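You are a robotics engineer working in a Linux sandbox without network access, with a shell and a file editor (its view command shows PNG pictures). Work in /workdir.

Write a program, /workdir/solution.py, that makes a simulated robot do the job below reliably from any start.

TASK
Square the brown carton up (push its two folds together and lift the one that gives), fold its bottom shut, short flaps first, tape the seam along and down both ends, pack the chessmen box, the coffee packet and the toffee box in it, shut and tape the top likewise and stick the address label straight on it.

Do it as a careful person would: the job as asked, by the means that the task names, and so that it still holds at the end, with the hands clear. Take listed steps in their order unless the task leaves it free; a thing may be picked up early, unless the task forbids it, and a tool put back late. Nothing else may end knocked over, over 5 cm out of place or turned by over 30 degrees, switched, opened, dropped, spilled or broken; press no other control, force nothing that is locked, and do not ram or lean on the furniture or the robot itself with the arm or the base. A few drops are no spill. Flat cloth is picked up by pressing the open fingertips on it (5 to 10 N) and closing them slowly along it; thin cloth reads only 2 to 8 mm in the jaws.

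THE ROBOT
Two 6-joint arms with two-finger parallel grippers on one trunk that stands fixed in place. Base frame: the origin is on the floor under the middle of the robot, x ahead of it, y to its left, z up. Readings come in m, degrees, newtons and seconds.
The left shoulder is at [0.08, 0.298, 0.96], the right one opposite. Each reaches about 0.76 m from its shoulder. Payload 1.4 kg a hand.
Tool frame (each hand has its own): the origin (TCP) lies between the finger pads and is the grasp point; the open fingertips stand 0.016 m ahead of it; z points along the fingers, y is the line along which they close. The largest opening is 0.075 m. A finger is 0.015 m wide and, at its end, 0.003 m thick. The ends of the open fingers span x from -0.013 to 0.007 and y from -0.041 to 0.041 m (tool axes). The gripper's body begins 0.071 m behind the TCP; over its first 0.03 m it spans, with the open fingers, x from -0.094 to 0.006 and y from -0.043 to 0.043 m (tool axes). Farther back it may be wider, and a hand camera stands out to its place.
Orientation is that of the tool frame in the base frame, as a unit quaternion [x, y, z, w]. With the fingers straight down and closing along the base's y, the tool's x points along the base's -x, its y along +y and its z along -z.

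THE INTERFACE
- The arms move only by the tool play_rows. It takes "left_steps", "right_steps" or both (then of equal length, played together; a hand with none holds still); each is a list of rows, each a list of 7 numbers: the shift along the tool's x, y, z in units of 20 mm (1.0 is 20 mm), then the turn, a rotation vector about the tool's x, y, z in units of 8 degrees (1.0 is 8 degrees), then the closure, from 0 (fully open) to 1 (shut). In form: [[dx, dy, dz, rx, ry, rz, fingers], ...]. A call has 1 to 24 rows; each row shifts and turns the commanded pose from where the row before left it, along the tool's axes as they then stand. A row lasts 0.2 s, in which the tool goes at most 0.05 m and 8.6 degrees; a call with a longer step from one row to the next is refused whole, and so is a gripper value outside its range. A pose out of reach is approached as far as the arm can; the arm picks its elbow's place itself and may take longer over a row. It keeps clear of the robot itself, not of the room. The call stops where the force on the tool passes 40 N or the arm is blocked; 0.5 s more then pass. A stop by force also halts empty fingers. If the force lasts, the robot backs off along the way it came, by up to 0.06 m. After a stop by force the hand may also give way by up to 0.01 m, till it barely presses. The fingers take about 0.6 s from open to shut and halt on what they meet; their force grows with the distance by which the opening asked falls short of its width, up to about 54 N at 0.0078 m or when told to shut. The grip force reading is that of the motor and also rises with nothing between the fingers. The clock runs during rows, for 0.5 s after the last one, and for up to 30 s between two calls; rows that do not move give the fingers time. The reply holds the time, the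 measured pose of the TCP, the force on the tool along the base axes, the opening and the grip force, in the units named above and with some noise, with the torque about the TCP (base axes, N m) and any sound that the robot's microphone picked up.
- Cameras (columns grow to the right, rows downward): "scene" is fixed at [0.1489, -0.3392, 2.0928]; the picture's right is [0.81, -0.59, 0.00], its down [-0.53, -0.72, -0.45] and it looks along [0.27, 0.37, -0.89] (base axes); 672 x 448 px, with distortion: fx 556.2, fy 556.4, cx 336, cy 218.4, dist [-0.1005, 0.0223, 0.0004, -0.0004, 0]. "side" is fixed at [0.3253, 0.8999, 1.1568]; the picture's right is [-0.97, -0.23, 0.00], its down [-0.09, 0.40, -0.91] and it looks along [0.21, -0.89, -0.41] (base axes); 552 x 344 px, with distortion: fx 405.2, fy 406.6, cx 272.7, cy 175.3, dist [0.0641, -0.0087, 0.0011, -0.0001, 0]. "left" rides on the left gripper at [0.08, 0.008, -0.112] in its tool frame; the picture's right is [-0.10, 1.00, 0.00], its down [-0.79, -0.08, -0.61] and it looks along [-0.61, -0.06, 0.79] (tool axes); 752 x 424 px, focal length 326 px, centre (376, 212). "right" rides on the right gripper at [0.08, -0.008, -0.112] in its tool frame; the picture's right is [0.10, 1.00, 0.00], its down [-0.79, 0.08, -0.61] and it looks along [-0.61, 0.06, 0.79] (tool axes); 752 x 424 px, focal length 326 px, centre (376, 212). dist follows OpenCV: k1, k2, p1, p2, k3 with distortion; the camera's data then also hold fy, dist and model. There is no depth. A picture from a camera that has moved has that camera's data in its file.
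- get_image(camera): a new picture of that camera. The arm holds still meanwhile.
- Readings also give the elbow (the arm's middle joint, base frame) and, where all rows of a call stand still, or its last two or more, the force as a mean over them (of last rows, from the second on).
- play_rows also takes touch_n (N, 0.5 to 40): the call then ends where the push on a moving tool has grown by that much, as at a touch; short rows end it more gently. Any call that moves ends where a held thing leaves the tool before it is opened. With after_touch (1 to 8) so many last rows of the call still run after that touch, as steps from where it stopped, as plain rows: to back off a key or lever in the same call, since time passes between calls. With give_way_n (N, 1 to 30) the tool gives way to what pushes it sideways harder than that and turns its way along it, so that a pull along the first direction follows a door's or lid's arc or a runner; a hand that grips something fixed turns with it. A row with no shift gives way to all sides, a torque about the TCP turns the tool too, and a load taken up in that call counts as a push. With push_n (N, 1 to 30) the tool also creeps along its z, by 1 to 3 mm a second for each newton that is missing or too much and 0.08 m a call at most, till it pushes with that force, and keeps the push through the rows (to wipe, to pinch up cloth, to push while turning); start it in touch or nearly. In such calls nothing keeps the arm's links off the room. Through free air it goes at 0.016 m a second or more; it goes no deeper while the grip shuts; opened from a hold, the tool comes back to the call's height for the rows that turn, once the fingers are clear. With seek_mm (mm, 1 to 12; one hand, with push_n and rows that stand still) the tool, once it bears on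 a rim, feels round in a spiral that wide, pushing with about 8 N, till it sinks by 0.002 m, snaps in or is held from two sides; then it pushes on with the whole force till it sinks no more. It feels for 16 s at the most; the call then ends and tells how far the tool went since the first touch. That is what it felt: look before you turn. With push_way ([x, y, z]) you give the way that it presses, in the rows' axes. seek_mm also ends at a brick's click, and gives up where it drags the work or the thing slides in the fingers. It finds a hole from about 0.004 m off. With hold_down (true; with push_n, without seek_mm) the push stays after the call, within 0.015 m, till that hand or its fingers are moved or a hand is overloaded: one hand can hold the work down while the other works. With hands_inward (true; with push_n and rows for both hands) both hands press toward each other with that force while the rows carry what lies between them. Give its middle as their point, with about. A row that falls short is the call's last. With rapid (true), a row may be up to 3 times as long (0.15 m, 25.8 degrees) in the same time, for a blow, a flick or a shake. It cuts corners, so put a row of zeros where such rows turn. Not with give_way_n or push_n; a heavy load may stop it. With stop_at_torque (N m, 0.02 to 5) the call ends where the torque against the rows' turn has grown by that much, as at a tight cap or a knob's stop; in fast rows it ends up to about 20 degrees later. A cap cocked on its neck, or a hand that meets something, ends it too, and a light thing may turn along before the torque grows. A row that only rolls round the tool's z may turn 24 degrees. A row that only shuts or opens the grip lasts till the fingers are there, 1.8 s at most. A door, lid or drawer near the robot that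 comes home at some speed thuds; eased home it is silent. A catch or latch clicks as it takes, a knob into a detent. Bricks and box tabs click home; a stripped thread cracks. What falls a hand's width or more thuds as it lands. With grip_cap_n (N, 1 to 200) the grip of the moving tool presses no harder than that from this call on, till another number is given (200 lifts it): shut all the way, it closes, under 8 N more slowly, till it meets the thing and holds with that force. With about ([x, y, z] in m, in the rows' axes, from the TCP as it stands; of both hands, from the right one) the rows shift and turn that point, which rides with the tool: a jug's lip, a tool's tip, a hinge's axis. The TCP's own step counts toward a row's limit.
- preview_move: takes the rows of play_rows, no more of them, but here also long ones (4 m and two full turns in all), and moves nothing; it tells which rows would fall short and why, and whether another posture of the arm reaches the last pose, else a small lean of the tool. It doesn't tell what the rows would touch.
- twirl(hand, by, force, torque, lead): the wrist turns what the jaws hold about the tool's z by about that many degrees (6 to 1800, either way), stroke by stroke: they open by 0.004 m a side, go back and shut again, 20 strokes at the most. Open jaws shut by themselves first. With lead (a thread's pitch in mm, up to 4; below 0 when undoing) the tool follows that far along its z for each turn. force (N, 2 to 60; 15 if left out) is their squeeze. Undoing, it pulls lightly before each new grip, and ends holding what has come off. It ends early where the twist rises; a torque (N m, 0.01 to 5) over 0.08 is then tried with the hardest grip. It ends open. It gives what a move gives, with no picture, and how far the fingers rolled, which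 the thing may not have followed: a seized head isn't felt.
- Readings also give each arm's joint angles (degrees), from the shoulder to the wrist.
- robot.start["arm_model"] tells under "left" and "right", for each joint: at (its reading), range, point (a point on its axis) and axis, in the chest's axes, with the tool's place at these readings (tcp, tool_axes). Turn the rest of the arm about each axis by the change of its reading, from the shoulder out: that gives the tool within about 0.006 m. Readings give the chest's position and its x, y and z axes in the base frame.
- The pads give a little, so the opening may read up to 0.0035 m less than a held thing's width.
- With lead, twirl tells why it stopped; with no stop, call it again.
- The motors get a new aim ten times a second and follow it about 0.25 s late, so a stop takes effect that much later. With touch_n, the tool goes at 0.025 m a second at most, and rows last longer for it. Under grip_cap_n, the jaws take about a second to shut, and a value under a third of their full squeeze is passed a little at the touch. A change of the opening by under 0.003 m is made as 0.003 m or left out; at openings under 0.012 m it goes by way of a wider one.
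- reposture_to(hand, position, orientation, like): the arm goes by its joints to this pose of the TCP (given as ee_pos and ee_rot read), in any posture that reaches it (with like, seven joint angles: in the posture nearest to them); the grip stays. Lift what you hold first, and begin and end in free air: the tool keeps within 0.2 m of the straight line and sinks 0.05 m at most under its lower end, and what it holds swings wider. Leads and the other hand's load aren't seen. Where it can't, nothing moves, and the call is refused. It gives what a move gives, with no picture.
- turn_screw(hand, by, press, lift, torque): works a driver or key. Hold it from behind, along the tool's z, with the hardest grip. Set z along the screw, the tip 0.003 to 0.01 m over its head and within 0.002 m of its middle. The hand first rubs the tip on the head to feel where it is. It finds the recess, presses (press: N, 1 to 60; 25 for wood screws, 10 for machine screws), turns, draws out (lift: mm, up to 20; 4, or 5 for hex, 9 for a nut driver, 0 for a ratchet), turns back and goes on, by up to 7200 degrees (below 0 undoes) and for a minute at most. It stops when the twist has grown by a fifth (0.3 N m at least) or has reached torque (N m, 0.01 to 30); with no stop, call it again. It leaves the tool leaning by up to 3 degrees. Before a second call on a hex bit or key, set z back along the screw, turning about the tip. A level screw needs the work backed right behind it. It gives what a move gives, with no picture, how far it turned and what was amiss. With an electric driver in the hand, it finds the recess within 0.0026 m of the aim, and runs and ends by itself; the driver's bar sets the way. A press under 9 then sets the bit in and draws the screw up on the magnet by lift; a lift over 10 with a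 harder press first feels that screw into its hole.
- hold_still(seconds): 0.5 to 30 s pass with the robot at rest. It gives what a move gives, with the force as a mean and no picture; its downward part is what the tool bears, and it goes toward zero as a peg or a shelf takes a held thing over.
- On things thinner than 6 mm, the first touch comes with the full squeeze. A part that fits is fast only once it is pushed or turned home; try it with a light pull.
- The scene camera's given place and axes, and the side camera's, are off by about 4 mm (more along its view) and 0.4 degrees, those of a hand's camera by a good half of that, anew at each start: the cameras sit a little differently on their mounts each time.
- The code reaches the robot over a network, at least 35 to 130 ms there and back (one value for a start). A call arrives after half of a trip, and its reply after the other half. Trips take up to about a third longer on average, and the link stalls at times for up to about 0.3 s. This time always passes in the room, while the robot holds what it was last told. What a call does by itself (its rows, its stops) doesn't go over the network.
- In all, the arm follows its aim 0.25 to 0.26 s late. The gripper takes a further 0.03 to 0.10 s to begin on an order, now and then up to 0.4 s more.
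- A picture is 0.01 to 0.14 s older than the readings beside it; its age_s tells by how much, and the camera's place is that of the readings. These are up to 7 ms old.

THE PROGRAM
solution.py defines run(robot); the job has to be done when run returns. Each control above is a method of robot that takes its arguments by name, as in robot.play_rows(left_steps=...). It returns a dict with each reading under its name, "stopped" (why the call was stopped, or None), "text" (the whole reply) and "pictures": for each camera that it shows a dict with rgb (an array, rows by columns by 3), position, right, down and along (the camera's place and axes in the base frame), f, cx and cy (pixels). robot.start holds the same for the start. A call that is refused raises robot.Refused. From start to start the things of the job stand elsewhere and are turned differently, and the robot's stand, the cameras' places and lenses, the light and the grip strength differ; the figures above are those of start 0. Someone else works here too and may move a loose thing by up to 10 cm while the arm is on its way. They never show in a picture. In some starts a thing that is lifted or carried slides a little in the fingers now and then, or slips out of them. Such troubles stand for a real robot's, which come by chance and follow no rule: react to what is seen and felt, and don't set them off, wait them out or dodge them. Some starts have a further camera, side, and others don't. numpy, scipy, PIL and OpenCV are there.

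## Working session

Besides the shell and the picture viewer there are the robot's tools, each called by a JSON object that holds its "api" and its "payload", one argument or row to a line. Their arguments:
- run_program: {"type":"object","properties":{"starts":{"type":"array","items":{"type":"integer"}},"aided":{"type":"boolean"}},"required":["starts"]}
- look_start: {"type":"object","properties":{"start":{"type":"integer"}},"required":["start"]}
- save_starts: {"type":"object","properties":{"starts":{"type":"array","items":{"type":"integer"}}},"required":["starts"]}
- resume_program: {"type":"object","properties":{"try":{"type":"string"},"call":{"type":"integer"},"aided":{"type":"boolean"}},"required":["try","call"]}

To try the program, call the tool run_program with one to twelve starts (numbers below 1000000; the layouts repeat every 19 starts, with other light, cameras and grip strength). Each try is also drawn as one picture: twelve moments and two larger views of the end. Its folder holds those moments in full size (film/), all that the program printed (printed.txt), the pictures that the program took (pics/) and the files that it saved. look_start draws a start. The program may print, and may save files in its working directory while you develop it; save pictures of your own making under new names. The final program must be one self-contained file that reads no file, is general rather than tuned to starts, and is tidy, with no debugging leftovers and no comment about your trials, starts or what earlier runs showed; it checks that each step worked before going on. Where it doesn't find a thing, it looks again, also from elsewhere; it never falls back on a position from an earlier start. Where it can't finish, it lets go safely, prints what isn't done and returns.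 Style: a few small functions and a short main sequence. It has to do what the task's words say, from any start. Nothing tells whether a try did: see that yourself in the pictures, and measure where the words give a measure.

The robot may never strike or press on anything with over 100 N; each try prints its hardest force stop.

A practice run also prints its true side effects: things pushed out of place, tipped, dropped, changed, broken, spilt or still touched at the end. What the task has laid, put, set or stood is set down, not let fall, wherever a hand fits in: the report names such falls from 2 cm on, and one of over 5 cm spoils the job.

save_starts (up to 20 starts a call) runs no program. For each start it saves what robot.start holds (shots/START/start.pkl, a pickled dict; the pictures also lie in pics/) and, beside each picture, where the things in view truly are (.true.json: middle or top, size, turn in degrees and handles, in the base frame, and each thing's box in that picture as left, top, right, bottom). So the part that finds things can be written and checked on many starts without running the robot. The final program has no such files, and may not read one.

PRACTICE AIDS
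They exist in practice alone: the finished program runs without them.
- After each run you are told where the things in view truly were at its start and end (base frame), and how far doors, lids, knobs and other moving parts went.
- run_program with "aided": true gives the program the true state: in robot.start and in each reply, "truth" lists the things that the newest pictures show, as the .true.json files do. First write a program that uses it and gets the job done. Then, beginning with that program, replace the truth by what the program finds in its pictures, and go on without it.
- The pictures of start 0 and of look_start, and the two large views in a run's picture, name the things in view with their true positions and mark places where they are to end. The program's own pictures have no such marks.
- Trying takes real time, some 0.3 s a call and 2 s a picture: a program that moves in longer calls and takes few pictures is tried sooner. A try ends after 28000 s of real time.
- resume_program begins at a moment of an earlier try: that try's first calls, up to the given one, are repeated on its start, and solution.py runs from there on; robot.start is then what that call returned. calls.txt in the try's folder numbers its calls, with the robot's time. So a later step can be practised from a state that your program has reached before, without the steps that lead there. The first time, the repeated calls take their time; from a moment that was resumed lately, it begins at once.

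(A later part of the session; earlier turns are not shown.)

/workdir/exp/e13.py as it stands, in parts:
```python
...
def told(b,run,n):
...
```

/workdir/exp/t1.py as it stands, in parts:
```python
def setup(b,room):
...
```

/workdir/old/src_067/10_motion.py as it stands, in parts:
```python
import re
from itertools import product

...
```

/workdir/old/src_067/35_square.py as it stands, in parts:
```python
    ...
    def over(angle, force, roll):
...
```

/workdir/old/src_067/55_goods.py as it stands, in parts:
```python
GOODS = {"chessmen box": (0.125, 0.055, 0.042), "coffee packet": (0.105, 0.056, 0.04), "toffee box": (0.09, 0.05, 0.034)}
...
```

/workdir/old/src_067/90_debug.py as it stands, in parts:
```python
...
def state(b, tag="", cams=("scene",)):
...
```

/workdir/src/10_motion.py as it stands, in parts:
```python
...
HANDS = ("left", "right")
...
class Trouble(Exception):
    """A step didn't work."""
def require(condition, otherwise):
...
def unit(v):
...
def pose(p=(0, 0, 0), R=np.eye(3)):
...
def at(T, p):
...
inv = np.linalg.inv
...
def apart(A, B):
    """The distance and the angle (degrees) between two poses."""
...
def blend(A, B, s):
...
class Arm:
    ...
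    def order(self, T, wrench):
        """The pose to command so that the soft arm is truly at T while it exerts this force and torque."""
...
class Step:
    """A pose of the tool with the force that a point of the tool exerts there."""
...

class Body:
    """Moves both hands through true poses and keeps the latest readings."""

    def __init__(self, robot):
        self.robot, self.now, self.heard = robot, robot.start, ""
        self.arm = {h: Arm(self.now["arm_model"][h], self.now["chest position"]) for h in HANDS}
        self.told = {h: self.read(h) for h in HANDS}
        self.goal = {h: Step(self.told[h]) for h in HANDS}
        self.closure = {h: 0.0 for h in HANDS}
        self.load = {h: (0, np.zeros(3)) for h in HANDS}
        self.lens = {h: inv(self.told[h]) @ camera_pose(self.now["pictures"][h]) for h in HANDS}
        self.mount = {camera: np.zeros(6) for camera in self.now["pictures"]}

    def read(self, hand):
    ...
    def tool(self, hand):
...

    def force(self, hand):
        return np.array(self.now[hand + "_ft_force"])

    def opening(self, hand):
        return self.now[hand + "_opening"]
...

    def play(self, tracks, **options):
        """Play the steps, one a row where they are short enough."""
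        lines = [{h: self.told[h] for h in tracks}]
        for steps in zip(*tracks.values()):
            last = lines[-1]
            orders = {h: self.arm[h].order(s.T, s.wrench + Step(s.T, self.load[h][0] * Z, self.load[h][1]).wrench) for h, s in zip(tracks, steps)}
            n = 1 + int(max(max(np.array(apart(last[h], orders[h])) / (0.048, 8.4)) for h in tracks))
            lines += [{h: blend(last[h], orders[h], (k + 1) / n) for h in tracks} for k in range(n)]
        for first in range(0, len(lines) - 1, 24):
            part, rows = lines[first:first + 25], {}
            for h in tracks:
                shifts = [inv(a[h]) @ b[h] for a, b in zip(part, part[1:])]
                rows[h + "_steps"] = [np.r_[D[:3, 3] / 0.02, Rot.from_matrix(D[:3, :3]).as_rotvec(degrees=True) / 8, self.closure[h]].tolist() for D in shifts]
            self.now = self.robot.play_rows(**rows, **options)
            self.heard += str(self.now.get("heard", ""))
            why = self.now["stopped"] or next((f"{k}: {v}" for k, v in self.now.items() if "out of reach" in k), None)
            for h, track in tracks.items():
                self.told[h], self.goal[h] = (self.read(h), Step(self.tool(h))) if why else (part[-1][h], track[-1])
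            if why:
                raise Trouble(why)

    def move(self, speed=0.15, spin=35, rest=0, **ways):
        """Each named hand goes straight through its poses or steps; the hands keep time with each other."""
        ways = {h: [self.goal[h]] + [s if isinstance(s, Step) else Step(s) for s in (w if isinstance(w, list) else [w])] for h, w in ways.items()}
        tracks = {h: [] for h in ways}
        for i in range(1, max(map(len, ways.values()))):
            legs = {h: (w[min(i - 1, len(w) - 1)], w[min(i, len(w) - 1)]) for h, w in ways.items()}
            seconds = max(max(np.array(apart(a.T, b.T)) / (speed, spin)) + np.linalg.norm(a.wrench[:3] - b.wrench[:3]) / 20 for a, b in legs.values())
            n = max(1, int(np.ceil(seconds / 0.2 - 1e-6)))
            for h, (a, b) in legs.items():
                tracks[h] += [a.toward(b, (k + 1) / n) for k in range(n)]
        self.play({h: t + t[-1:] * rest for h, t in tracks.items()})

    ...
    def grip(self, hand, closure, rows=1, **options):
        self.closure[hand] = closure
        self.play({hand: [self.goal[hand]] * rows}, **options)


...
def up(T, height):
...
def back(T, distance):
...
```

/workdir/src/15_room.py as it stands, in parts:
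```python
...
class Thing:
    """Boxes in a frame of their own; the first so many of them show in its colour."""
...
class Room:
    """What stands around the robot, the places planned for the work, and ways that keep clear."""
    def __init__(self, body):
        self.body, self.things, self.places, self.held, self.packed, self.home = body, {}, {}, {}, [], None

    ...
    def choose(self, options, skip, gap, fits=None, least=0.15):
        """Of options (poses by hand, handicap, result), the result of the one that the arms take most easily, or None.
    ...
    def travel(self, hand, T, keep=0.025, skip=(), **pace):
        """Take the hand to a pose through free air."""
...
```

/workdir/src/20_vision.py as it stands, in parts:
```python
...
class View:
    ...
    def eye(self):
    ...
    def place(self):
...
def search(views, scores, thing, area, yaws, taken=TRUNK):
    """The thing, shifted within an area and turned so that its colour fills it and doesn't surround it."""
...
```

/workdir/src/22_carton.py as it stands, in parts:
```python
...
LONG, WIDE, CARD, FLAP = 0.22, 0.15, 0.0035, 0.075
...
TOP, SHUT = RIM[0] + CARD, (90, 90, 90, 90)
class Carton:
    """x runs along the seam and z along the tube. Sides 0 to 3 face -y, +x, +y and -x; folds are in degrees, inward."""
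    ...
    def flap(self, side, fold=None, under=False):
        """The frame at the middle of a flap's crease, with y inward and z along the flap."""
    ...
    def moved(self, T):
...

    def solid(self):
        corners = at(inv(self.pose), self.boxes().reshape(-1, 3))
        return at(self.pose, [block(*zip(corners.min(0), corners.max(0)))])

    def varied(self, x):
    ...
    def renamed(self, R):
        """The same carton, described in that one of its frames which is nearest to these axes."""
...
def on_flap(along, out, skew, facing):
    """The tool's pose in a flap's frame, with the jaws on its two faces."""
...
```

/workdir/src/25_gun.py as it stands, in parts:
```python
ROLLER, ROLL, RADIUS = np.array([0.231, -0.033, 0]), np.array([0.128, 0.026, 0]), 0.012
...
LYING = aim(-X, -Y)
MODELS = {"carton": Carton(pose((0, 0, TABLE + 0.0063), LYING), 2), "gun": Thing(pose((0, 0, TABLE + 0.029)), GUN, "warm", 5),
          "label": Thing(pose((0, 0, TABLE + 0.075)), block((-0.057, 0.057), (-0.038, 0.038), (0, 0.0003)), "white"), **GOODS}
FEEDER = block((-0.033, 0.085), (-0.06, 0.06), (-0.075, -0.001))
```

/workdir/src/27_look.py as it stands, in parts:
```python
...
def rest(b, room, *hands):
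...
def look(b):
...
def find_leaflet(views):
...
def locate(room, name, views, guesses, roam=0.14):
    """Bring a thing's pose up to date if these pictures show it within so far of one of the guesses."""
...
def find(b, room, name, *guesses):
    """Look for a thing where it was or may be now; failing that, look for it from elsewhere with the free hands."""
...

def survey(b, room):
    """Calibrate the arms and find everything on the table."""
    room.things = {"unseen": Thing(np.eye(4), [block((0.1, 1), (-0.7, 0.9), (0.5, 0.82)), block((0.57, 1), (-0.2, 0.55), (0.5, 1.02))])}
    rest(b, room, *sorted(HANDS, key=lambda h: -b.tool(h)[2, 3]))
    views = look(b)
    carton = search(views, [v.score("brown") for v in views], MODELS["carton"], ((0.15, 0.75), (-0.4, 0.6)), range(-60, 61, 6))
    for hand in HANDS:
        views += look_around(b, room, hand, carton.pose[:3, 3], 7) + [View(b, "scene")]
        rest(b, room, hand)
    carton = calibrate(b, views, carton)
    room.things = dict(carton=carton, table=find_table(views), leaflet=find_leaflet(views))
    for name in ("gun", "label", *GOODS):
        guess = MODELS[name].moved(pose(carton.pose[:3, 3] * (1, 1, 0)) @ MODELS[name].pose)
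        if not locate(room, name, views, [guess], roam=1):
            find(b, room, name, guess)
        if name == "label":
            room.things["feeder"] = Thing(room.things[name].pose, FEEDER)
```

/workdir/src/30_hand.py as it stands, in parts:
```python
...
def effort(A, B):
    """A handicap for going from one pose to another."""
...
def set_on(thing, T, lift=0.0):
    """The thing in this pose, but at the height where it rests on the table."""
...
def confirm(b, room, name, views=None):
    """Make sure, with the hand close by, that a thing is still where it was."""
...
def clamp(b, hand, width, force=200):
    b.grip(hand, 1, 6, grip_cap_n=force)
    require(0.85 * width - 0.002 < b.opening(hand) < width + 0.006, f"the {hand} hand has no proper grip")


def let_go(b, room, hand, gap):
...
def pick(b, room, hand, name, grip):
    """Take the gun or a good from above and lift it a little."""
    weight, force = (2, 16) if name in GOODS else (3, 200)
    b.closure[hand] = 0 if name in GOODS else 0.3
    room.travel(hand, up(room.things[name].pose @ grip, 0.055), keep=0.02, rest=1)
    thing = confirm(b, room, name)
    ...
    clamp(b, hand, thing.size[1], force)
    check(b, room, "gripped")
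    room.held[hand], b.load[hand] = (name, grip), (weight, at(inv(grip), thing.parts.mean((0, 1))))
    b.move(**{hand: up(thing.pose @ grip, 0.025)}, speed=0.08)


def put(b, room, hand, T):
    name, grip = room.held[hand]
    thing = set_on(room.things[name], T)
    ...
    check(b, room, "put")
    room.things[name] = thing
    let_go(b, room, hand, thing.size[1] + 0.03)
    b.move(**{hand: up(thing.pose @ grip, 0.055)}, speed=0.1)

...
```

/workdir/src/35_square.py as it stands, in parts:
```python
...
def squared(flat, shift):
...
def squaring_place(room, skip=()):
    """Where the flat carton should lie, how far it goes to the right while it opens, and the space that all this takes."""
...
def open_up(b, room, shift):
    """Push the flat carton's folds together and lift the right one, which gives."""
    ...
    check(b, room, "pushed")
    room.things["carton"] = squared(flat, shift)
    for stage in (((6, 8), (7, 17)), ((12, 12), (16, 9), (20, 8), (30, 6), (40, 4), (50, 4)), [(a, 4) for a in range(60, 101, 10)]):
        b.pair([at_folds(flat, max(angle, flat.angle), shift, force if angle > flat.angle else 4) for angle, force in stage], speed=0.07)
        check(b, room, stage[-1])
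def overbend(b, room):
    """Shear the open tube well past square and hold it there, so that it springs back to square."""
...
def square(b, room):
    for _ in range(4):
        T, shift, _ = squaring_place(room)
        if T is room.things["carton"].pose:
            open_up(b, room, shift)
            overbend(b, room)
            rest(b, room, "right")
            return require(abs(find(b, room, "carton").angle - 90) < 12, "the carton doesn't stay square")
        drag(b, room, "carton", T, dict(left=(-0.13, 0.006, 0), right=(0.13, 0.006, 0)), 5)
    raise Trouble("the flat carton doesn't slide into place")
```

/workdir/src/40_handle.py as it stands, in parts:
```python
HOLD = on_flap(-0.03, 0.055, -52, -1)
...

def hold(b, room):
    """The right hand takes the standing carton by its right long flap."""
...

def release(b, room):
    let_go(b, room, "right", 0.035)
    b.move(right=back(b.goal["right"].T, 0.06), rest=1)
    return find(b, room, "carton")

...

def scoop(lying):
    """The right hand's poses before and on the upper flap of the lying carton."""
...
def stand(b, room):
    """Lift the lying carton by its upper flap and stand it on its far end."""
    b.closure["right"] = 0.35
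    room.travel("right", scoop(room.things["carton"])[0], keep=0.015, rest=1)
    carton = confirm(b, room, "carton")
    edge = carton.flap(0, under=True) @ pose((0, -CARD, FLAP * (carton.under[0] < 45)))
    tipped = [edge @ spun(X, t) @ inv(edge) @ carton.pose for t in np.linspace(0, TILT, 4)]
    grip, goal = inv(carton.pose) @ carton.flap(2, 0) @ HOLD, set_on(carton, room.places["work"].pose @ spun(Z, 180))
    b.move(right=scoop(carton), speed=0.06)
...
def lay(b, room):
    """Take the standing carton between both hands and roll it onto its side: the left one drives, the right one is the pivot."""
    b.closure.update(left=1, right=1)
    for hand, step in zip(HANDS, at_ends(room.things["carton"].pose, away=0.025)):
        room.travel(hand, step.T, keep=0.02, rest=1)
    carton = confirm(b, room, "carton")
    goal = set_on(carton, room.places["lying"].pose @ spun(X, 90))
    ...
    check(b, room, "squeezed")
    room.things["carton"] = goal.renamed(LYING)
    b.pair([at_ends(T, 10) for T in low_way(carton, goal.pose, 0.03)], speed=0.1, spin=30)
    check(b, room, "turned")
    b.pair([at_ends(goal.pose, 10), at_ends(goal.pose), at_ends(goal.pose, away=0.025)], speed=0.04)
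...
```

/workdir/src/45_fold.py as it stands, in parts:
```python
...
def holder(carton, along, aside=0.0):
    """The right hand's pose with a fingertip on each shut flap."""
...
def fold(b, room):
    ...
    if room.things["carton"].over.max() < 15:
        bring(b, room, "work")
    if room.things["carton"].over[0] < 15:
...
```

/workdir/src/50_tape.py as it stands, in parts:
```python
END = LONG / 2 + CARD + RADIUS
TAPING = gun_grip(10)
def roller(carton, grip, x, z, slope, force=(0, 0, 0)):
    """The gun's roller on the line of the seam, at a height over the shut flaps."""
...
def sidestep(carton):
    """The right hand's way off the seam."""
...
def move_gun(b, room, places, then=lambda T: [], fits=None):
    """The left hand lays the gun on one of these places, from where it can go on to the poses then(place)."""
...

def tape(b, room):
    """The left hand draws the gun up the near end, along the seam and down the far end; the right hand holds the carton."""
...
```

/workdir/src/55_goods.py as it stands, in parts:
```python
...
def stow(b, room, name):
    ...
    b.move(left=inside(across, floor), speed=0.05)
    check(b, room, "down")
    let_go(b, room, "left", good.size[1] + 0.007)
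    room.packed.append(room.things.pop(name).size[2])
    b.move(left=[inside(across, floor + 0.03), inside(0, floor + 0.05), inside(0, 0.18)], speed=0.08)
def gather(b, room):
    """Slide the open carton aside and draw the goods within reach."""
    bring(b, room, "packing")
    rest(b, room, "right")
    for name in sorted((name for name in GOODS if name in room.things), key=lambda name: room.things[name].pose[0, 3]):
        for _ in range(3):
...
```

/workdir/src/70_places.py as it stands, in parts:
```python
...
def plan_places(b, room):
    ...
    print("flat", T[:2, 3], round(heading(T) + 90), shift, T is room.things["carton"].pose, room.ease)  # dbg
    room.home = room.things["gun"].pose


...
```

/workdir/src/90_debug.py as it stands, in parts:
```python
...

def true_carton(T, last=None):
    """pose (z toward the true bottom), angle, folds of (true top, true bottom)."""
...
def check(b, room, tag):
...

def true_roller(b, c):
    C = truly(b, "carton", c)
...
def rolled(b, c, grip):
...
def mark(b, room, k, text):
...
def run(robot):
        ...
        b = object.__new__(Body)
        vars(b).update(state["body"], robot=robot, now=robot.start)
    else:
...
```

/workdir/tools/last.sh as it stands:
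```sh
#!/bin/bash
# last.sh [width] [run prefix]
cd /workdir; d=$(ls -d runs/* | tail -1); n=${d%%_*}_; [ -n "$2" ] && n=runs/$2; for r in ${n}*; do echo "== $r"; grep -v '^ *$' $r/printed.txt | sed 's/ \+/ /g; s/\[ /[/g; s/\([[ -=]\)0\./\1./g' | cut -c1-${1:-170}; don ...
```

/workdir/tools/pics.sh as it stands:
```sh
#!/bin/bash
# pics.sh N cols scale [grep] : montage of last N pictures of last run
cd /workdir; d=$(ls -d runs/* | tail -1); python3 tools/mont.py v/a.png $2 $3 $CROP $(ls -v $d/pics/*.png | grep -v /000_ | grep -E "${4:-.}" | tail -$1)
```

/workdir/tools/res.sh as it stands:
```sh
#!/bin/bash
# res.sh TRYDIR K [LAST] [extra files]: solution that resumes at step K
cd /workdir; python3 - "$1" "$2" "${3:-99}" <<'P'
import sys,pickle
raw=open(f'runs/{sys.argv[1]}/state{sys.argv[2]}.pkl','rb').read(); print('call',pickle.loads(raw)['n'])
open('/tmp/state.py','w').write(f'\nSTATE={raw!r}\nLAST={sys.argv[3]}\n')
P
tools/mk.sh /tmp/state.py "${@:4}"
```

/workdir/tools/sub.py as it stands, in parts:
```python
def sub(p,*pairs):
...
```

{"api": "resume_program", "payload": {
  "try": "070_start16",
  "call": 199,
  "aided": true
}}

```text
start 16: the program ran to its end; ended at 408 s after 22 calls; force stops 0; side effects: parcel back bottom is still touched; parcel front bottom is still touched; parcel gun is still touched; picture: runs/071_start16/film.png
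truly, at the start (base frame, m): brown carton middle [0.425, 0.19, 0.742], turned -90.0 degrees; chessmen box middle [0.528, -0.234, 0.761], turned 90.0 degrees; brown carton inside top [0.38, 0.19, 0.818], turned -90.0 degrees; coffee packet middle [0.655, -0.317, 0.76], turned -19.0 degrees; toffee box middle [0.601, 0.009, 0.757], turned 64.0 degrees; address label middle [0.355, -0.255, 0.815], turned -90.0 degrees; brown carton front bottom flap middle [0.336, 0.19, 0.742], turned to 0.0 degrees (shut 90.0, open 0.0); brown carton back bottom flap middle [0.336, 0.04, 0.751], turned to 0.0 degrees (shut 90.0, open 0.0); brown carton left bottom flap middle [0.34, 0.225, 0.748], turned to 0.0 degrees (shut 90.0, open 0.0); brown carton right bottom flap middle [0.34, 0.005, 0.744], turned to -0.0 degrees (shut 90.0, open 0.0); brown carton back wall middle [0.425, 0.04, 0.751], turned to 178.0 degrees (shut 90.0, open 0.0); brown carton left wall middle [0.425, 0.225, 0.748], turned to 2.0 degrees (shut 90.0, open 0.0); brown carton right wall middle [0.425, 0.005, 0.744], turned to 2.0 degrees (shut 90.0, open 0.0); brown carton front top flap middle [0.514, 0.19, 0.742], turned to 0.0 degrees (shut 90.0, open 0.0); brown carton back top flap middle [0.514, 0.04, 0.751], turned to 0.0 degrees (shut 90.0, open 0.0); brown carton left top flap middle [0.51, 0.225, 0.748], turned to 0.0 degrees (shut 90.0, open 0.0)
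truly, at the end (base frame, m): brown carton middle [0.353, 0.176, 0.866], turned -134.0 degrees; chessmen box middle [0.528, -0.234, 0.761], turned 90.0 degrees; brown carton inside top [0.409, 0.123, 0.911], turned -134.0 degrees; coffee packet middle [0.655, -0.317, 0.76], turned -19.0 degrees; toffee box middle [0.644, -0.152, 0.757], turned -31.0 degrees; address label middle [0.355, -0.255, 0.815], turned -90.0 degrees; brown carton back bottom flap middle [0.437, 0.097, 0.917], turned to 90.3 degrees (shut 90.0, open 0.0); brown carton front bottom flap middle [0.381, 0.15, 0.917], turned to 90.3 degrees (shut 90.0, open 0.0); brown carton right bottom flap middle [0.358, 0.071, 0.913], turned to 90.0 degrees (shut 90.0, open 0.0); red tape gun middle [0.543, 0.266, 1.019], turned -132.0 degrees; brown carton left bottom flap middle [0.46, 0.177, 0.913], turned to 90.3 degrees (shut 90.0, open 0.0); brown carton back wall middle [0.465, 0.071, 0.866], turned to 89.7 degrees (shut 90.0, open 0.0); brown carton right wall middle [0.332, 0.043, 0.866], turned to 90.3 degrees (shut 90.0, open 0.0); brown carton left wall middle [0.487, 0.204, 0.866], turned to 90.3 degrees (shut 90.0, open 0.0); brown carton back top flap middle [0.465, 0.071, 0.778], turned to 0.5 degrees (shut 90.0, open 0.0); brown carton front top flap middle [0.355, 0.174, 0.778], turned to 4.3 degrees (shut 90.0, open 0.0)
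truly, parts that move: brown carton front bottom flap turns from 90 (shut) to 0 (open) degrees: 0 at the start, 0 to 90.7 on the way, 90.3 at the end; brown carton back bottom flap turns from 90 (shut) to 0 (open) degrees: 0 at the start, -11.1 to 90.3 on the way, 90.3 at the end; brown carton left bottom flap turns from 90 (shut) to 0 (open) degrees: 0 at the start, 0 to 147.7 on the way, 90.3 at the end; brown carton right bottom flap turns from 90 (shut) to 0 (open) degrees: -0 at the start, -0 to 100.4 on the way, 90 at the end; brown carton back wall turns from 90 (shut) to 0 (open) degrees: 178 at the start, 88.2 to 178 on the way, 89.7 at the end; brown carton left wall turns from 90 (shut) to 0 (open) degrees: 2 at the start, 2 to 91.8 on the way, 90.3 at the end; brown carton right wall turns from 90 (shut) to 0 (open) degrees: 2 at the start, 2 to 91.8 on the way, 90.3 at the end; brown carton front top flap turns from 90 (shut) to 0 (open) degrees: 0 at the start, 0 to 9.4 on the way, 4.3 at the end
```

```bash
cd /workdir; tools/last.sh; tools/pics.sh 7 4 0.6
```

```text
== runs/071_start16
[.1 .012 48. ] roller #131 [91 2 11] [-4 2 3] true 79 -1 13 s46 c[3 -2 -1] o=22.0 rip
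[.11 .012 48. ] roller #132 [103 1 11] [-4 1 2] true 89 -1 14 s45 c[3 -2 -1] o=22.0 
[.12 .012 48. ] roller #133 [113 0 11] [-4 2 1] true 100 -1 14 s46 c[3 -2 -1] o=22.0 rip
[.13 .012 48. ] roller #134 [143 -1 -3] [-4 2 -5] true 132 -3 -2 s50 c[3 -2 -1] o=22.0 
[.14 .012 48. ] roller #135 [162 -1 -9] [-7 4 -6] true 151 -5 -8 s52 c[3 -2 -1] o=22.0 
[.15 .012 48. ] roller #136 [172 -3 -9] [-7 3 -6] true 163 -5 -9 s52 c[3 -2 -1] o=22.0 
[.146 -.005 44. ] roller #139 [148 -2 -9] [-5 3 -3] true 139 -2 -9 s45 c[3 -2 -1] o=22.0 
[.142 -.042 4. ] roller #140 [145 -1 -46] [-7 4 -4] true 135 -3 -45 s41 c[3 -2 -1] o=22.0 
[.132 -.042 4. ] roller #142 [137 -1 -47] [5 -2 -4] true 131 -3 -48 s41 c[3 -2 -1] o=22.0 
[.132 -.042 4. ] roller #143 [133 -1 -45] [14 -3 -3] true 130 -3 -47 s42 c[3 -1 -1] o=22.0 rip
[.132 -.055 4. ] roller #146 [132 -1 -58] [6 1 1] true 130 -2 -59 s42 c[3 -1 -1] o=22.0 
[.132 -.055 45. ] roller #147 [132 -1 -57] [10 -3 -2] true 130 -0 -60 s47 c[3 -1 -1] o=22.0 
[.132 -.055 5. ] roller #148 [132 -1 -57] [6 1 -1] true 130 -2 -58 s52 c[3 -1 -1] o=22.0 snap
[.132 -.055 55. ] roller #149 [133 -2 -54] [14 -2 0] true 131 -1 -55 s56 c[3 -2 -1] o=22.0 
[.166 -.04 55. ] roller #150 [167 0 -42] [2 -1 -4] true 160 -2 -43 s56 c[3 -1 -1] o=22.0 
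```

View /workdir/v/a.png

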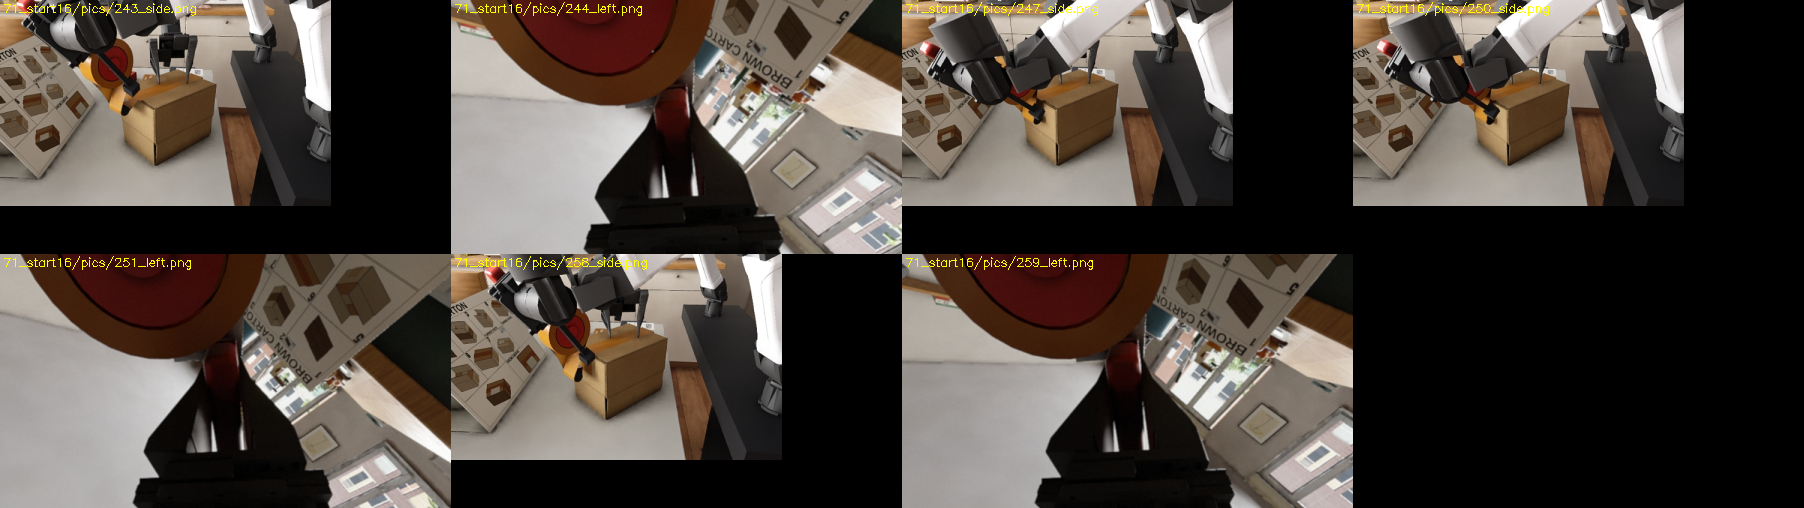

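```bash
cd /workdir; tools/last.sh 200 069 | head -42; cat tools/dry.py; cat tools/dryall.sh
```

```text
== runs/069_start16
== 0 find the things #0 t=0 cpu=0
calibrated .84 [-.8 .1 .3 -.3 -3.5 -1.7] [-.9 .1 .4 .7 -3.3 -1.5] [3. 6. 2.] [3. -9. .]
 see #46 gun met=.50/3 [.417 .405 .768] yaw=11 err=[1 -2 -1] 1.4
 see #46 label met=.78/2 [.353 -.256 .818] yaw=0 err=[-2 -1 3] .5
 see #46 chessm met=.68/2 [.525 -.236 .762] yaw=-87 err=[-3 -2 1] 2.6
 see #46 coffee met=.70/2 [.651 -.317 .76 ] yaw=-19 err=[-4 0 0] -.5
 see #46 toffee met=.39/3 [.601 .01 .758] yaw=63 err=[0 1 1] -1.1
== 1 plan the work #46 t=104 cpu=9
place work [.4 .11] 48 (1.0, .09)
place lying [.44 .09] 115 (1.0, .11)
place packing [.38 .24] 48 (.83, .0)
flat [.4226 .1137] 0 .08 True (1.0, .0)
== 2 make room #46 t=104 cpu=10
 see #51 gun met=.53/3 [.416 .407 .768] yaw=10 err=[0 1 -1] -.1
 gripped #53 [.425 .115 .746] yaw=-9.0 z=[-1. . -.] a=2 un=[0 0 0 0] ov=[0 0 0 0] | l [-2 0 0] 0d F=[0 0 0] o=22.0 
 put #56 [.425 .115 .746] yaw=-9.1 z=[-1. . -.] a=2 un=[0 0 0 0] ov=[0 0 0 0] | l [-2 0 2] 1d F=[-3 -3 -2] o=22.0 
 see #62 gun met=.56/3 [.409 .57 .769] yaw=-42 err=[2 4 0] -2.9
 see #67 toffee met=.92/1 [.603 .007 .757] yaw=65 err=[2 -2 0] .7
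 gripped #69 [.425 .115 .746] yaw=-9.0 z=[-1. . -.] a=2 un=[0 0 0 0] ov=[0 0 0 0] | l [0 0 -1] 0d F=[0 1 -1] o=51.8 | r [-1 0 -1] 1d F=[0 0 -1] o=49.0 
 put #72 [.425 .115 .746] yaw=-9.0 z=[-1. . -.] a=2 un=[0 0 0 0] ov=[0 0 0 0] | l [0 0 -1] 0d F=[0 0 -1] o=51.8 | r [4 2 5] 1d F=[-12 -6 0] o=49.0 
 see #78 toffee met=.69/1 [.64 -.158 .756] yaw=-29 err=[-4 -6 -1] 1.8
== 3 square the carton #79 t=153 cpu=16
 see #85 carton met=.90/1 [.423 .113 .746] yaw=-9.0 z=[-1. . .] a=2 un=[0 0 0 0] ov=[0 0 0 0] err=[-2 -1 -1] .1 a-0
 see #85 gun met=.63/3 [.406 .563 .769] yaw=-38 err=[-1 -3 0] .6
 see #85 label met=.99/1 [.354 -.255 .817] yaw=0 err=[-1 0 2] .3
 see #85 chessm met=.64/3 [.525 -.236 .762] yaw=-88 err=[-3 -2 1] 1.6
 see #85 coffee met=.87/1 [.651 -.317 .76 ] yaw=-19 err=[-4 0 0] -.3
 see #85 toffee met=.57/3 [.644 -.152 .756] yaw=-31 err=[0 0 -1] .3
 see #91 carton met=.91/1 [.423 .113 .747] yaw=-89.9 z=[-1. -. .] a=3 un=[0 0 1 0] ov=[0 0 0 0] err=[-2 -2 1] .1 a1
 pushed #92 [.425 .123 .746] yaw=-89.9 z=[-1. -. .] a=2 un=[0 0 0 0] ov=[0 0 0 0] | l [-1 2 2] 1d F=[3 16 9] o=.0 | r [2 9 5] 2d F=[0 -7 1] o=74.9 
 (7, 17) #93 [.427 .123 .752] yaw=-89.3 z=[-1. -.01 -. ] a=6 un=[0 0 0 0] ov=[0 0 0 0] | l [-1 -1 3] 0d F=[3 22 4] o=.0 | r [5 12 6] 4d F=[10 -12 -2] o=74.9 
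 (50, 4) #94 [.423 .112 .795] yaw=-9.5 z=[-1. .01 . ] a=10 un=[0 0 0 0] ov=[0 0 0 0] | l [3 13 -6] 4d F=[1 11 -2] o=.0 | r [-2 -15 -8] 4d F=[1 -10 -2] o=74.9 
 (100, 4) #95 [.42 .115 .822] yaw=-9.6 z=[-1. .01 -. ] a=113 un=[0 0 0 4] ov=[0 0 0 0] | l [2 -2 1] 1d F=[7 5 -4] o=.0 | r [-3 3 3] 1d F=[-7 -7 0] o=74.9 
 on top #97 [.42 .113 .815] yaw=-9.7 z=[-1. .01 . ] a=110 un=[0 0 0 4] ov=[0 0 0 0] | l [0 0 -1] 1d F=[-2 2 0] o=.0 | r [5 0 2] 2d F=[1 3 14] o=74.5 
 over #100 [.425 .135 .797] yaw=-86.9 z=[-1. -.05 -. ] a=135 un=[0 0 0 1] ov=[0 0 0 0] | r [0 1 -2] 1d F=[0 0 11] o=74.9 
 see #107 carton met=.84/1 [.426 .082 .818] yaw=-87.0 z=[-1. -.05 . ] a=93 un=[0 0 0 0] ov=[0 0 0 0] err=[-2 -3 -1] -.2 a0
== 4 stand it up #107 t=213 cpu=18
 see #113 carton met=.87/1 [.426 .083 .818] yaw=-87.1 z=[-1. -.05 . ] a=93 un=[0 0 0 0] ov=[0 0 0 0] err=[-2 -2 -1] -.2 a0
 see #113 gun met=.67/1 [.408 .567 .769] yaw=-40 err=[1 1 0] -1.3
 see #113 label met=1.00/1 [.354 -.255 .817] yaw=1 err=[-1 0 2] .6
 see #113 chessm met=.97/1 [.523 -.235 .762] yaw=-90 err=[-5 -1 1] .1
"""dry.py LAYOUTS [first last] [-v]: runs the steps on a phantom robot."""
exec(open('/workdir/tools/env.py').read())
import time,io,contextlib
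VERB='-v' in sys.argv; A=[a for a in sys.argv[1:] if a[0]!='-']
def phantom(s):
    b,room=world(s); b.now=dict(b.now); Q={}
    def setp(h,T): Q[h]=b.arm[h].solve(T)[0]; b.goal[h]=Step(T)
    for h in HANDS: setp(h,REST[h])
    b.joints=lambda h:Q[h]; b.opening=lambda h:room.things[room.held[h][0]].size[1]*(room.held[h][0]!='label') if h in room.held else 0.075*(1-b.closure[h])
    b.wait=lambda s:None; b.W={}; b.rows=0
    def note(k,v,where):
        if v<b.W.get(k,(99,))[0]: b.W[k]=(v,where)
    def play(tracks,**o):
        st=[f for f in traceback.extract_stack() if '/src/' in f.filename and not any(x in f.filename for x in('10_','15_','80_'))]; where='/'.join(f'{f.name}:{f.lineno}' for f in st[-2:])
        G={h:room.gauge(h,('carton','fingers',*HANDS,*[n for n in room.things if n in MODELS and st and st[-1].name in('pick','put','clamp','let_go')])) for h in tracks}
        for steps in zip(*tracks.values()):
            b.rows+=1
            for h,s_ in zip(tracks,steps):
                b.arm[h].order(s_.T,s_.wrench); Q[h],m=b.arm[h].solve(s_.T); note('m'+h[0],m,where); b.goal[h]=s_
            for h in tracks:
                if h not in room.held or st[-1].name not in('pick','put'): note('room',G[h](Q[h])*1000,h[0]+' '+where)
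            (c1,r1),(c2,r2)=(room.shape(h,Q[h]) for h in HANDS); note('arms',(cdist(c1,c2)-r1[:,None]-r2).min()*1000,where)
        b.heard+='rip snap'
    b.play=play; b.dry=lambda tag:None
    return b,room
look=lambda b:[]
locate=lambda room,name,views,guesses,roam=0:room.things.__setitem__(name,guesses[0]) or True
refine=lambda views,scores,thing,spread:(1,thing)
report=lambda *a:0
def clamp(b,hand,width,force=0): b.grip(hand,1,6)
_put=put
def put(b,room,hand,T):
    print('  put',hand,room.held[hand][0],room.things[room.held[hand][0]].pose[:2,3].round(2),'->',T[:2,3].round(2),round(heading(T)),room.ease); _put(b,room,hand,T)
_drag=drag
def drag(b,room,name,goal,spots,force):
    print('  drag',*spots,name,room.things[name].pose[:2,3].round(2),round(heading(room.things[name].pose)),'->',goal[:2,3].round(2),round(heading(goal))); _drag(b,room,name,goal,spots,force)
if __name__=='__main__':
  for s in map(int,A[0].split(',')):
    b,room=phantom(s); print('#### layout',s)
    for k,(text,step) in list(enumerate(STEPS))[1:int(A[1])+1 if len(A)>1 else 99]:
        b.W={}; t=time.time(); err_=None
        try: review(b,room); step(b,room)
        except Trouble as e: err_=str(e)+' @ '+'/'.join(f'{f.name}:{f.lineno}' for f in traceback.extract_tb(sys.exc_info()[2]) if '/src/' in f.filename)
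        bad={k_:(round(v),w) for k_,(v,w) in b.W.items() if VERB or v<dict(arms=22,room=5).get(k_,3)}
        if bad or err_ or VERB or time.time()-t>8: print(f' {k} {text[:14]} {time.time()-t:.0f}s',*[f'{k_}={v}({w})' for k_,(v,w) in bad.items()],'!! '+err_ if err_ else '')
        if err_: break
    print('  rows',b.rows)
#!/bin/bash
cd /workdir; python3 tools/dry.py ${1:-16,0,1,2,3,4} $3 > /tmp/a.txt 2>&1 & python3 tools/dry.py ${2:-5,7,8,11,13,14} $3 > /tmp/b.txt 2>&1; wait; cat /tmp/a.txt /tmp/b.txt | grep -v "put left gun \[\(.*\)\] -> \[\1\]" | grep -v "hangs\|rows\|^ *[0-9]* shut and tape .*s arms=1[5-9](tape:[0-9a-z:/]*) *$" | sed 's/chessmen box/chess/; s/coffee packet/coffee/; s/toffee box/toffee/; s/place //; s/ \+/ /g; s/0\././g; s/\[ /[/g; s/put right/R/; s/put left/L/' | tr '\n' ';' | sed 's/#### layout/\n##/g'; echo
```

```bash
cd /workdir; cp -r src old/src_071; python3 - <<'P'
import sys,re; sys.path.insert(0,'tools')
from sub import sub
s=open('src/10_motion.py').read()
a=s.index('    def play(self'); e=s.index('    def move(self')
s=s[:a]+'''    def order(self, hand, step):
        weight, centre = self.load[hand]
        return self.arm[hand].order(step.T, step.wrench + Step(step.T, weight * Z, centre).wrench)

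    def play(self, tracks, **options):
        """Play the steps, one a row where they are short enough. Losing touch with what isn't clamped doesn't end them."""
        lines = [{h: self.order(h, step) for h, step in zip(tracks, steps)} for steps in zip(*tracks.values())]
        while lines:
            lines = list(short_steps([self.told, *lines]))
            rows = {h + "_steps": [row(a[h], b[h], self.closure[h]) for a, b in zip([self.told, *lines], lines[:24])] for h in tracks}
            self.now = self.robot.play_rows(**rows, **options)
            self.heard += str(self.now.get("heard", ""))
            why = self.now["stopped"] or next((f"{k}: {v}" for k, v in self.now.items() if "out of reach" in k), None)
            self.told.update({h: self.read(h) for h in tracks} if why else lines[:24][-1])
            if why and ("left the tool" not in why or any(self.opening(h) < width / 2 for h, width in self.clamped.items())):
                self.goal.update({h: Step(self.tool(h)) for h in tracks})
                raise Trouble(why)
            if why:  # dbg
                print("   went on after:", why[:70])  # dbg
            lines = lines[int(re.search(r"row (\\d+)|$", why)[1] or 1) if why else 24:]
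        self.goal.update({h: track[-1] for h, track in tracks.items()})

'''+s[e:]
s=s.replace('''class Body:''','''def short_steps(lines):
    """The hands' poses after the first ones, with others between them where a step is too long for a row."""
    for last, line in zip(lines, lines[1:]):
        n = 1 + int(max(max(np.array(apart(last[h], line[h])) / (0.048, 8.4)) for h in line))
        yield from ({h: blend(last[h], line[h], (k + 1) / n) for h in line} for k in range(n))


def row(A, B, closure):
    D = inv(A) @ B
    return np.r_[D[:3, 3] / 0.02, Rot.from_matrix(D[:3, :3]).as_rotvec(degrees=True) / 8, closure].tolist()


class Body:''')
s=s.replace('''self.robot, self.now, self.heard = robot, robot.start, ""''','''self.robot, self.now, self.heard, self.clamped = robot, robot.start, "", {}''')
s=s.replace('''        self.closure[hand] = closure
''','''        self.closure[hand] = closure
        self.clamped.pop(hand, None)
''')
s=s.replace('''    def force(self, hand):
        return np.array(self.now[hand + "_ft_force"])

''','')
s='import re\n'+s
open('src/10_motion.py','w').write(s)
sub('src/90_debug.py','def true_carton','Body.force = lambda self, hand: np.array(self.now[hand + "_ft_force"])\n\n\ndef true_carton',
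'vars(b).update(state["body"],','vars(b).update({"clamped": {}, **state["body"]},')
sub('src/30_hand.py','''hand has no proper grip")
''','''hand has no proper grip")
    b.clamped[hand] = b.opening(hand)
''','''    check(b, room, "gripped")
''','''    check(b, room, "gripped")
    room.homes.setdefault(name, thing.pose)
''')
sub('src/15_room.py','self.packed, self.home = body, {}, {}, {}, [], None','self.homes, self.seen, self.packed = body, {}, {}, {}, {}, {}, []')
sub('src/70_places.py','''    room.home = room.things["gun"].pose
''','')
sub('src/27_look.py','''        room.things[name] = thing
    return''','''        room.things[name] = room.seen[name] = thing
        if name == "label":
            room.things["feeder"] = Thing(thing.pose, FEEDER)
    return''','''        if name == "label":
            room.things["feeder"] = Thing(room.things[name].pose, FEEDER)
''','')
s=open('src/40_handle.py').read()
a=s.index('def hold('); e=s.index('def scoop(')
s=s[:a]+'''def hold(b, room, hand="right", side=0, grip=HOLD):
    """Take the carton by an open flap."""
    b.closure[hand] = 0.4
    room.travel(hand, back(room.things["carton"].flap(side) @ grip, 0.06), keep=0.02, rest=1)
    T = confirm(b, room, "carton").flap(side) @ grip
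    b.move(**{hand: [back(T, 0.05), T]}, speed=0.08)
    clamp(b, hand, CARD)
    check(b, room, "held")


def release(b, room, hand):
    let_go(b, room, hand, 0.035)
    b.move(**{hand: back(b.goal[hand].T, 0.06)}, rest=1)
    return find(b, room, "carton")


def bring(b, room, place):
    """Slide the open carton to a pose by one of its flaps."""
    for _ in range(4):
        carton = room.things["carton"] = room.things["carton"].renamed(place[:3, :3])
        goal, options = set_on(carton, place).pose, []
        if effort(goal, carton.pose) < 0.065:
            return
        for share, hand, side, skew, facing in product((1, 0.5, 0.25), HANDS, range(4), (52, 30, 10, -15), (-1, 1)):
            T, grip = blend(carton.pose, goal, share), on_flap(0.03 * facing * (1 - side % 2), 0.055, skew * facing, facing)
            poses = [back(c.flap(side) @ grip, d) for c in (carton, carton.moved(T)) for d in (0.06, 0)]
            options.append(({hand: poses}, 2 * (1 - share) + side % 2 / 3 + abs(skew - 45) / 200, (hand, side, grip, T)))
        hand, side, grip, T = require(room.choose(options, ("carton",), 0.045), "no flap of the carton is within reach")
        print("  bring", hand, side, carton, "->", T[:2, 3].round(3), room.ease)  # dbg
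        rest(b, room, HANDS[hand == "left"])
        hold(b, room, hand, side, grip)
        room.things["carton"] = room.things["carton"].moved(T)
        end = room.things["carton"].flap(side) @ grip
        b.move(**{hand: pose(0.007 * unit((end - b.goal[hand].T)[:3, 3] * (1, 1, 0))) @ end}, speed=0.08)
        release(b, room, hand)
        rest(b, room, hand)


'''+s[e:]
open('src/40_handle.py','w').write(s)
sub('src/40_handle.py','''far end."""
    b.closure["right"] = 0.35
''','''far end."""
    if room.things["carton"].stands():
        return
    if not room.choose([({"right": scoop(room.things["carton"])}, 0, True)], ("carton",), 0.05, least=0.1):
        bring(b, room, room.homes["carton"])
    b.closure["right"] = 0.35
''','''    release(b, room)


def at_ends''','''    require(release(b, room, "right").stands(), "the carton doesn't stand")
    room.places.pop("flat", None)


def at_ends''','''the pivot."""
''','''the pivot."""
    if not room.things["carton"].stands():
        return
    bring(b, room, room.places["work"].pose)
''','''    room.things["carton"] = goal.renamed(LYING)
''','''    room.things["carton"] = goal.renamed(LYING)
    room.homes["carton"] = room.things["carton"].pose
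''','''    require(release(b, room, "right").stands(), "the carton doesn't stand")''','''    release(b, room, "right")''')
sub('src/35_square.py','''    room.things["carton"] = squared(flat, shift)
''','''    room.things["carton"] = squared(flat, shift)
    room.homes["carton"] = room.things["carton"].pose
''','''    for _ in range(4):
        T, shift, _ = squaring_place(room)
        if T is room.things["carton"].pose:
            open_up(b, room, shift)
            overbend(b, room)
            rest(b, room, "right")
            return require(abs(find(b, room, "carton").angle - 90) < 12, "the carton doesn't stay square")
''','''    for _ in range(4):
        T, shift, _ = squaring_place(room)
        if T is room.things["carton"].pose:
            open_up(b, room, shift)
            overbend(b, room)
            rest(b, room, "right")
            return require(abs(find(b, room, "carton", *postures(room)).angle - 90) < 12, "the carton doesn't stay square")
''')
sub('src/22_carton.py','''    def solid(self):''','''    def stands(self):
        return abs(self.pose[2, 2]) > 0.7

    def solid(self):''')
sub('src/45_fold.py','bring(b, room, "work")','bring(b, room, room.places["work"].pose)')
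sub('src/55_goods.py','''    bring(b, room, "packing")
    rest(b, room, "right")
''','''    bring(b, room, room.places["packing"].pose)
''','''    check(b, room, "down")
''','''    check(b, room, "down")
    require(b.opening("left") > 0.03 and (b.tool("left") - b.goal["left"].T)[2, 3] < 0.012, f"the {name} isn't down in the carton")
''')
sub('src/27_look.py','''def survey(''','''def postures(room):
    """How the carton may be by now: as intended, as last seen, or with its walls or long flaps sprung back."""
    c, seen = room.things["carton"], room.seen["carton"]
    sprung = [Carton(c.pose, c.angle, c.under, c.over * (0.55, 1, 0.55, 1))] * bool(c.over[2] > 70)
    return [c, seen, *sprung] + [c.varied(change * np.eye(15)[6]) for change in (-25, -50, -70) if seen.angle < 78]


def survey(''','''leaflet=find_leaflet(views))
''','''leaflet=find_leaflet(views))
    room.seen["carton"] = carton
''')
s=open('src/50_tape.py').read()
a=s.index('def tape(')
s=s[:a]+'''def lead_roller(b, carton, grip, *way, speed=0.03, rest=0):
    """Draw the roller through these points and tell where it has got to."""
    b.move(left=[roller(carton, grip, *point) for point in way], speed=speed, rest=rest)
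    rolled(b, carton, grip)  # dbg
    return at(inv(carton.pose) @ b.tool("left") @ inv(grip), ROLLER) - TOP * Z


def tape_near_end(draw):
    """Roll up the near wall, lead the roller over the edge against the tape's pull and press it on the flaps."""
    draw((-END - 0.02, -0.046, 84), (-END, -0.046, 84), (-END, -0.046, 84, 6 * X), rest=3)
    draw((-END, -0.008, 84, 5.5 * X))
    draw((-END, -0.002, 84, 2 * X), (0.005 - END, RADIUS + 0.005, 80, X))
    x = -0.09
    for _ in range(6):
        lag = -0.09 - draw((x, RADIUS + 0.002, 75, 0.5 * X))[0]
        if lag < 0.005:
            return require(draw((x, RADIUS, 75, -12 * Z))[2] > -0.01, "the roller is off the carton")
        x += lag
    raise Trouble("the tape gun is stuck")


def tape_far_end(b, draw):
    """Keep the roller pressed down until it drops off the edge, roll down the wall and tilt the blade into the tape."""
    require(any(draw((x, RADIUS, 48, (0.5, 0, -7)))[2] < 0 for x in (0.13, 0.14, 0.15, 0.16)), "the roller doesn't pass the edge")
    wall = draw((END + 0.022, -0.005, 44), (END + 0.02, -0.027, 40), (END + 0.004, -0.027, 40), (END + 0.004, -0.027, 40, -5 * X), rest=1)[0]
    draw((wall - 0.001, -0.027, 40, -6 * X), (wall - 0.001, -0.035, 40, -6 * X))
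    whole, b.heard = "snap" not in b.heard, ""
    draw((wall - 0.001, -0.049, 40, -6 * X))
    for slope in (55, 62):
        if "snap" not in b.heard or slope == 55:
            draw((wall - 0.001, -0.049, slope, -6 * X))
    draw((wall + 0.005, -0.049, 55), (END + 0.04, -0.04, 55))
    require("snap" in b.heard, "the tape isn't cut")
    require(whole, "the tape has torn")


def tape(b, room):
    """The left hand draws the gun up the near end, along the seam and down the far end; the right hand holds the carton."""
    pick(b, room, "left", "gun", TAPING)
    room.travel("left", roller(room.things["carton"], TAPING, -END - 0.025, -0.02, 84).T, keep=0.02, rest=1)
    c = confirm(b, room, "carton")
    draw = partial(lead_roller, b, c, TAPING)
    tape_near_end(draw)
    b.heard = ""
    b.move(right=sidestep(c), speed=0.1)
    draw((-0.02, RADIUS, 62, (0.5, 0, -12)), (0.09, RADIUS, 50, (0.5, 0, -12)), speed=0.04)
    require("rip" in b.heard, "no tape comes off the roll")
    b.move(right=[up(holder(c, -0.02), 0.03), holder(c, -0.02), Step(holder(c, -0.02), -18 * Z)], speed=0.1)
    draw((0.1, RADIUS, 48, (0.5, 0, -7)))
    tape_far_end(b, draw)
    b.move(right=[b.goal["right"].T, up(b.goal["right"].T, 0.04)])
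    rest(b, room, "right")
    require(find(b, room, "carton", *postures(room)).over.min() > 75, "the tape doesn't hold the flaps")
'''
open('src/50_tape.py','w').write(s)
sub('src/50_tape.py','''    for slope in (55, 62):
        if "snap" not in b.heard or slope == 55:
            draw((wall - 0.001, -0.049, slope, -6 * X))
''','''    draw((wall - 0.001, -0.049, 55, -6 * X))
    if "snap" not in b.heard:
        draw((wall - 0.001, -0.049, 63, -6 * X))
''')
open('src/80_main.py','w').write('''

def free_hands(b, room):
    """Stop pressing, put back what is carried, let go of the carton and draw the hands back. Only the label stays in hand."""
    b.move(**{hand: b.goal[hand].T for hand in HANDS})
    for hand in HANDS:
        if hand in room.held and hand in b.clamped and b.opening(hand) > 0.01:
            put(b, room, hand, room.things[room.held[hand][0]].pose)
        elif hand in b.clamped or b.closure[hand] == 1 and b.opening(hand) > 0.001:
            let_go(b, room, hand, b.opening(hand) + 0.03)
            b.move(**{hand: back(b.goal[hand].T, 0.04)}, speed=0.08)
    rest(b, room, *(hand for hand in HANDS if hand not in room.held))


def review(b, room):
    """See where everything is now."""
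    views = look(b)
    for name in [name for name in room.things if name in MODELS and not room.held]:
        guesses = postures(room) if name == "carton" else [room.things[name]]
        if not locate(room, name, views, guesses) and name == "carton":
            find(b, room, name, *guesses)


def with_room(*steps):
    def step(b, room):
        for part in (make_room, *steps):
            part(b, room)
    return step


def put_gun_back(b, room):
    if effort(room.things["gun"].pose, room.homes["gun"]) > 0.08:
        move_gun(b, room, [room.homes["gun"]])
        rest(b, room, "left")


STEPS = [("find the things", survey), ("plan the work", plan_places), ("square the carton", with_room(square)), ("stand it up", with_room(stand)),
         ("shut and tape the bottom", with_room(fold, tape)), ("lay the carton on its side", with_room(lay)), ("stand it on its bottom", with_room(stand)),
         *((f"pack the {name}", partial(pack, name=name)) for name in GOODS),
         ("shut and tape the top", with_room(fold, tape)), ("stick the label on", address), ("put the tape gun back", put_gun_back)]


def attempt(b, room, step):
    """Do a step from free hands and a fresh look; if something goes wrong, begin it again."""
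    for _ in range(5):
        try:
            if room.places:
                free_hands(b, room)
                review(b, room)
            step(b, room)
            return True
        except (Trouble, b.robot.Refused) as trouble:
            print("Trouble:", trouble)
            troubled(b, room)  # dbg
    return False


def work(b, room, first=0, last=99):
    for k, (text, step) in list(enumerate(STEPS))[first:last + 1]:
        mark(b, room, k, text)
        if not attempt(b, room, step):
            print("Not done:", "; ".join(text for text, _ in STEPS[k:]))
            return attempt(b, room, free_hands)


def run(robot):
    b = Body(robot)
    work(b, Room(b))
''')
sub('src/90_debug.py','def true_roller','''def troubled(b, room):
    print("   at", "/".join(f"{f.name}" for f in traceback.extract_tb(sys.exc_info()[2])[1:]), f"#{b.robot.n}", [round(b.opening(h) * 1000, 1) for h in HANDS], b.heard[-30:])
    b.troubles = getattr(b, "troubles", 0) + 1
    if b.troubles > globals().get("TROUBLES", 12):
        raise RuntimeError("enough")


def true_roller''','import time\n','import sys\nimport time\n')
P
cat > exp/t2.py <<'E'
def test(b,room):
    c,go=setup(b,room)
    p=lambda r:print(r['stopped'],r['right_ft_force'],r['right_ee_pos'])
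    p(b.robot.hold_still(seconds=0.5))
    p(b.robot.play_rows(left_steps=[[0,0,0.3,0,0,0,1]]*10,touch_n=0.5))
    p(b.robot.hold_still(seconds=0.5))
    p(b.robot.play_rows(right_steps=[[0,0,0,0,0,0,0]]*2))
E
tools/res.sh 070_start16 5 99 exp/t1.py exp/t2.py
```

```text
call 130
```

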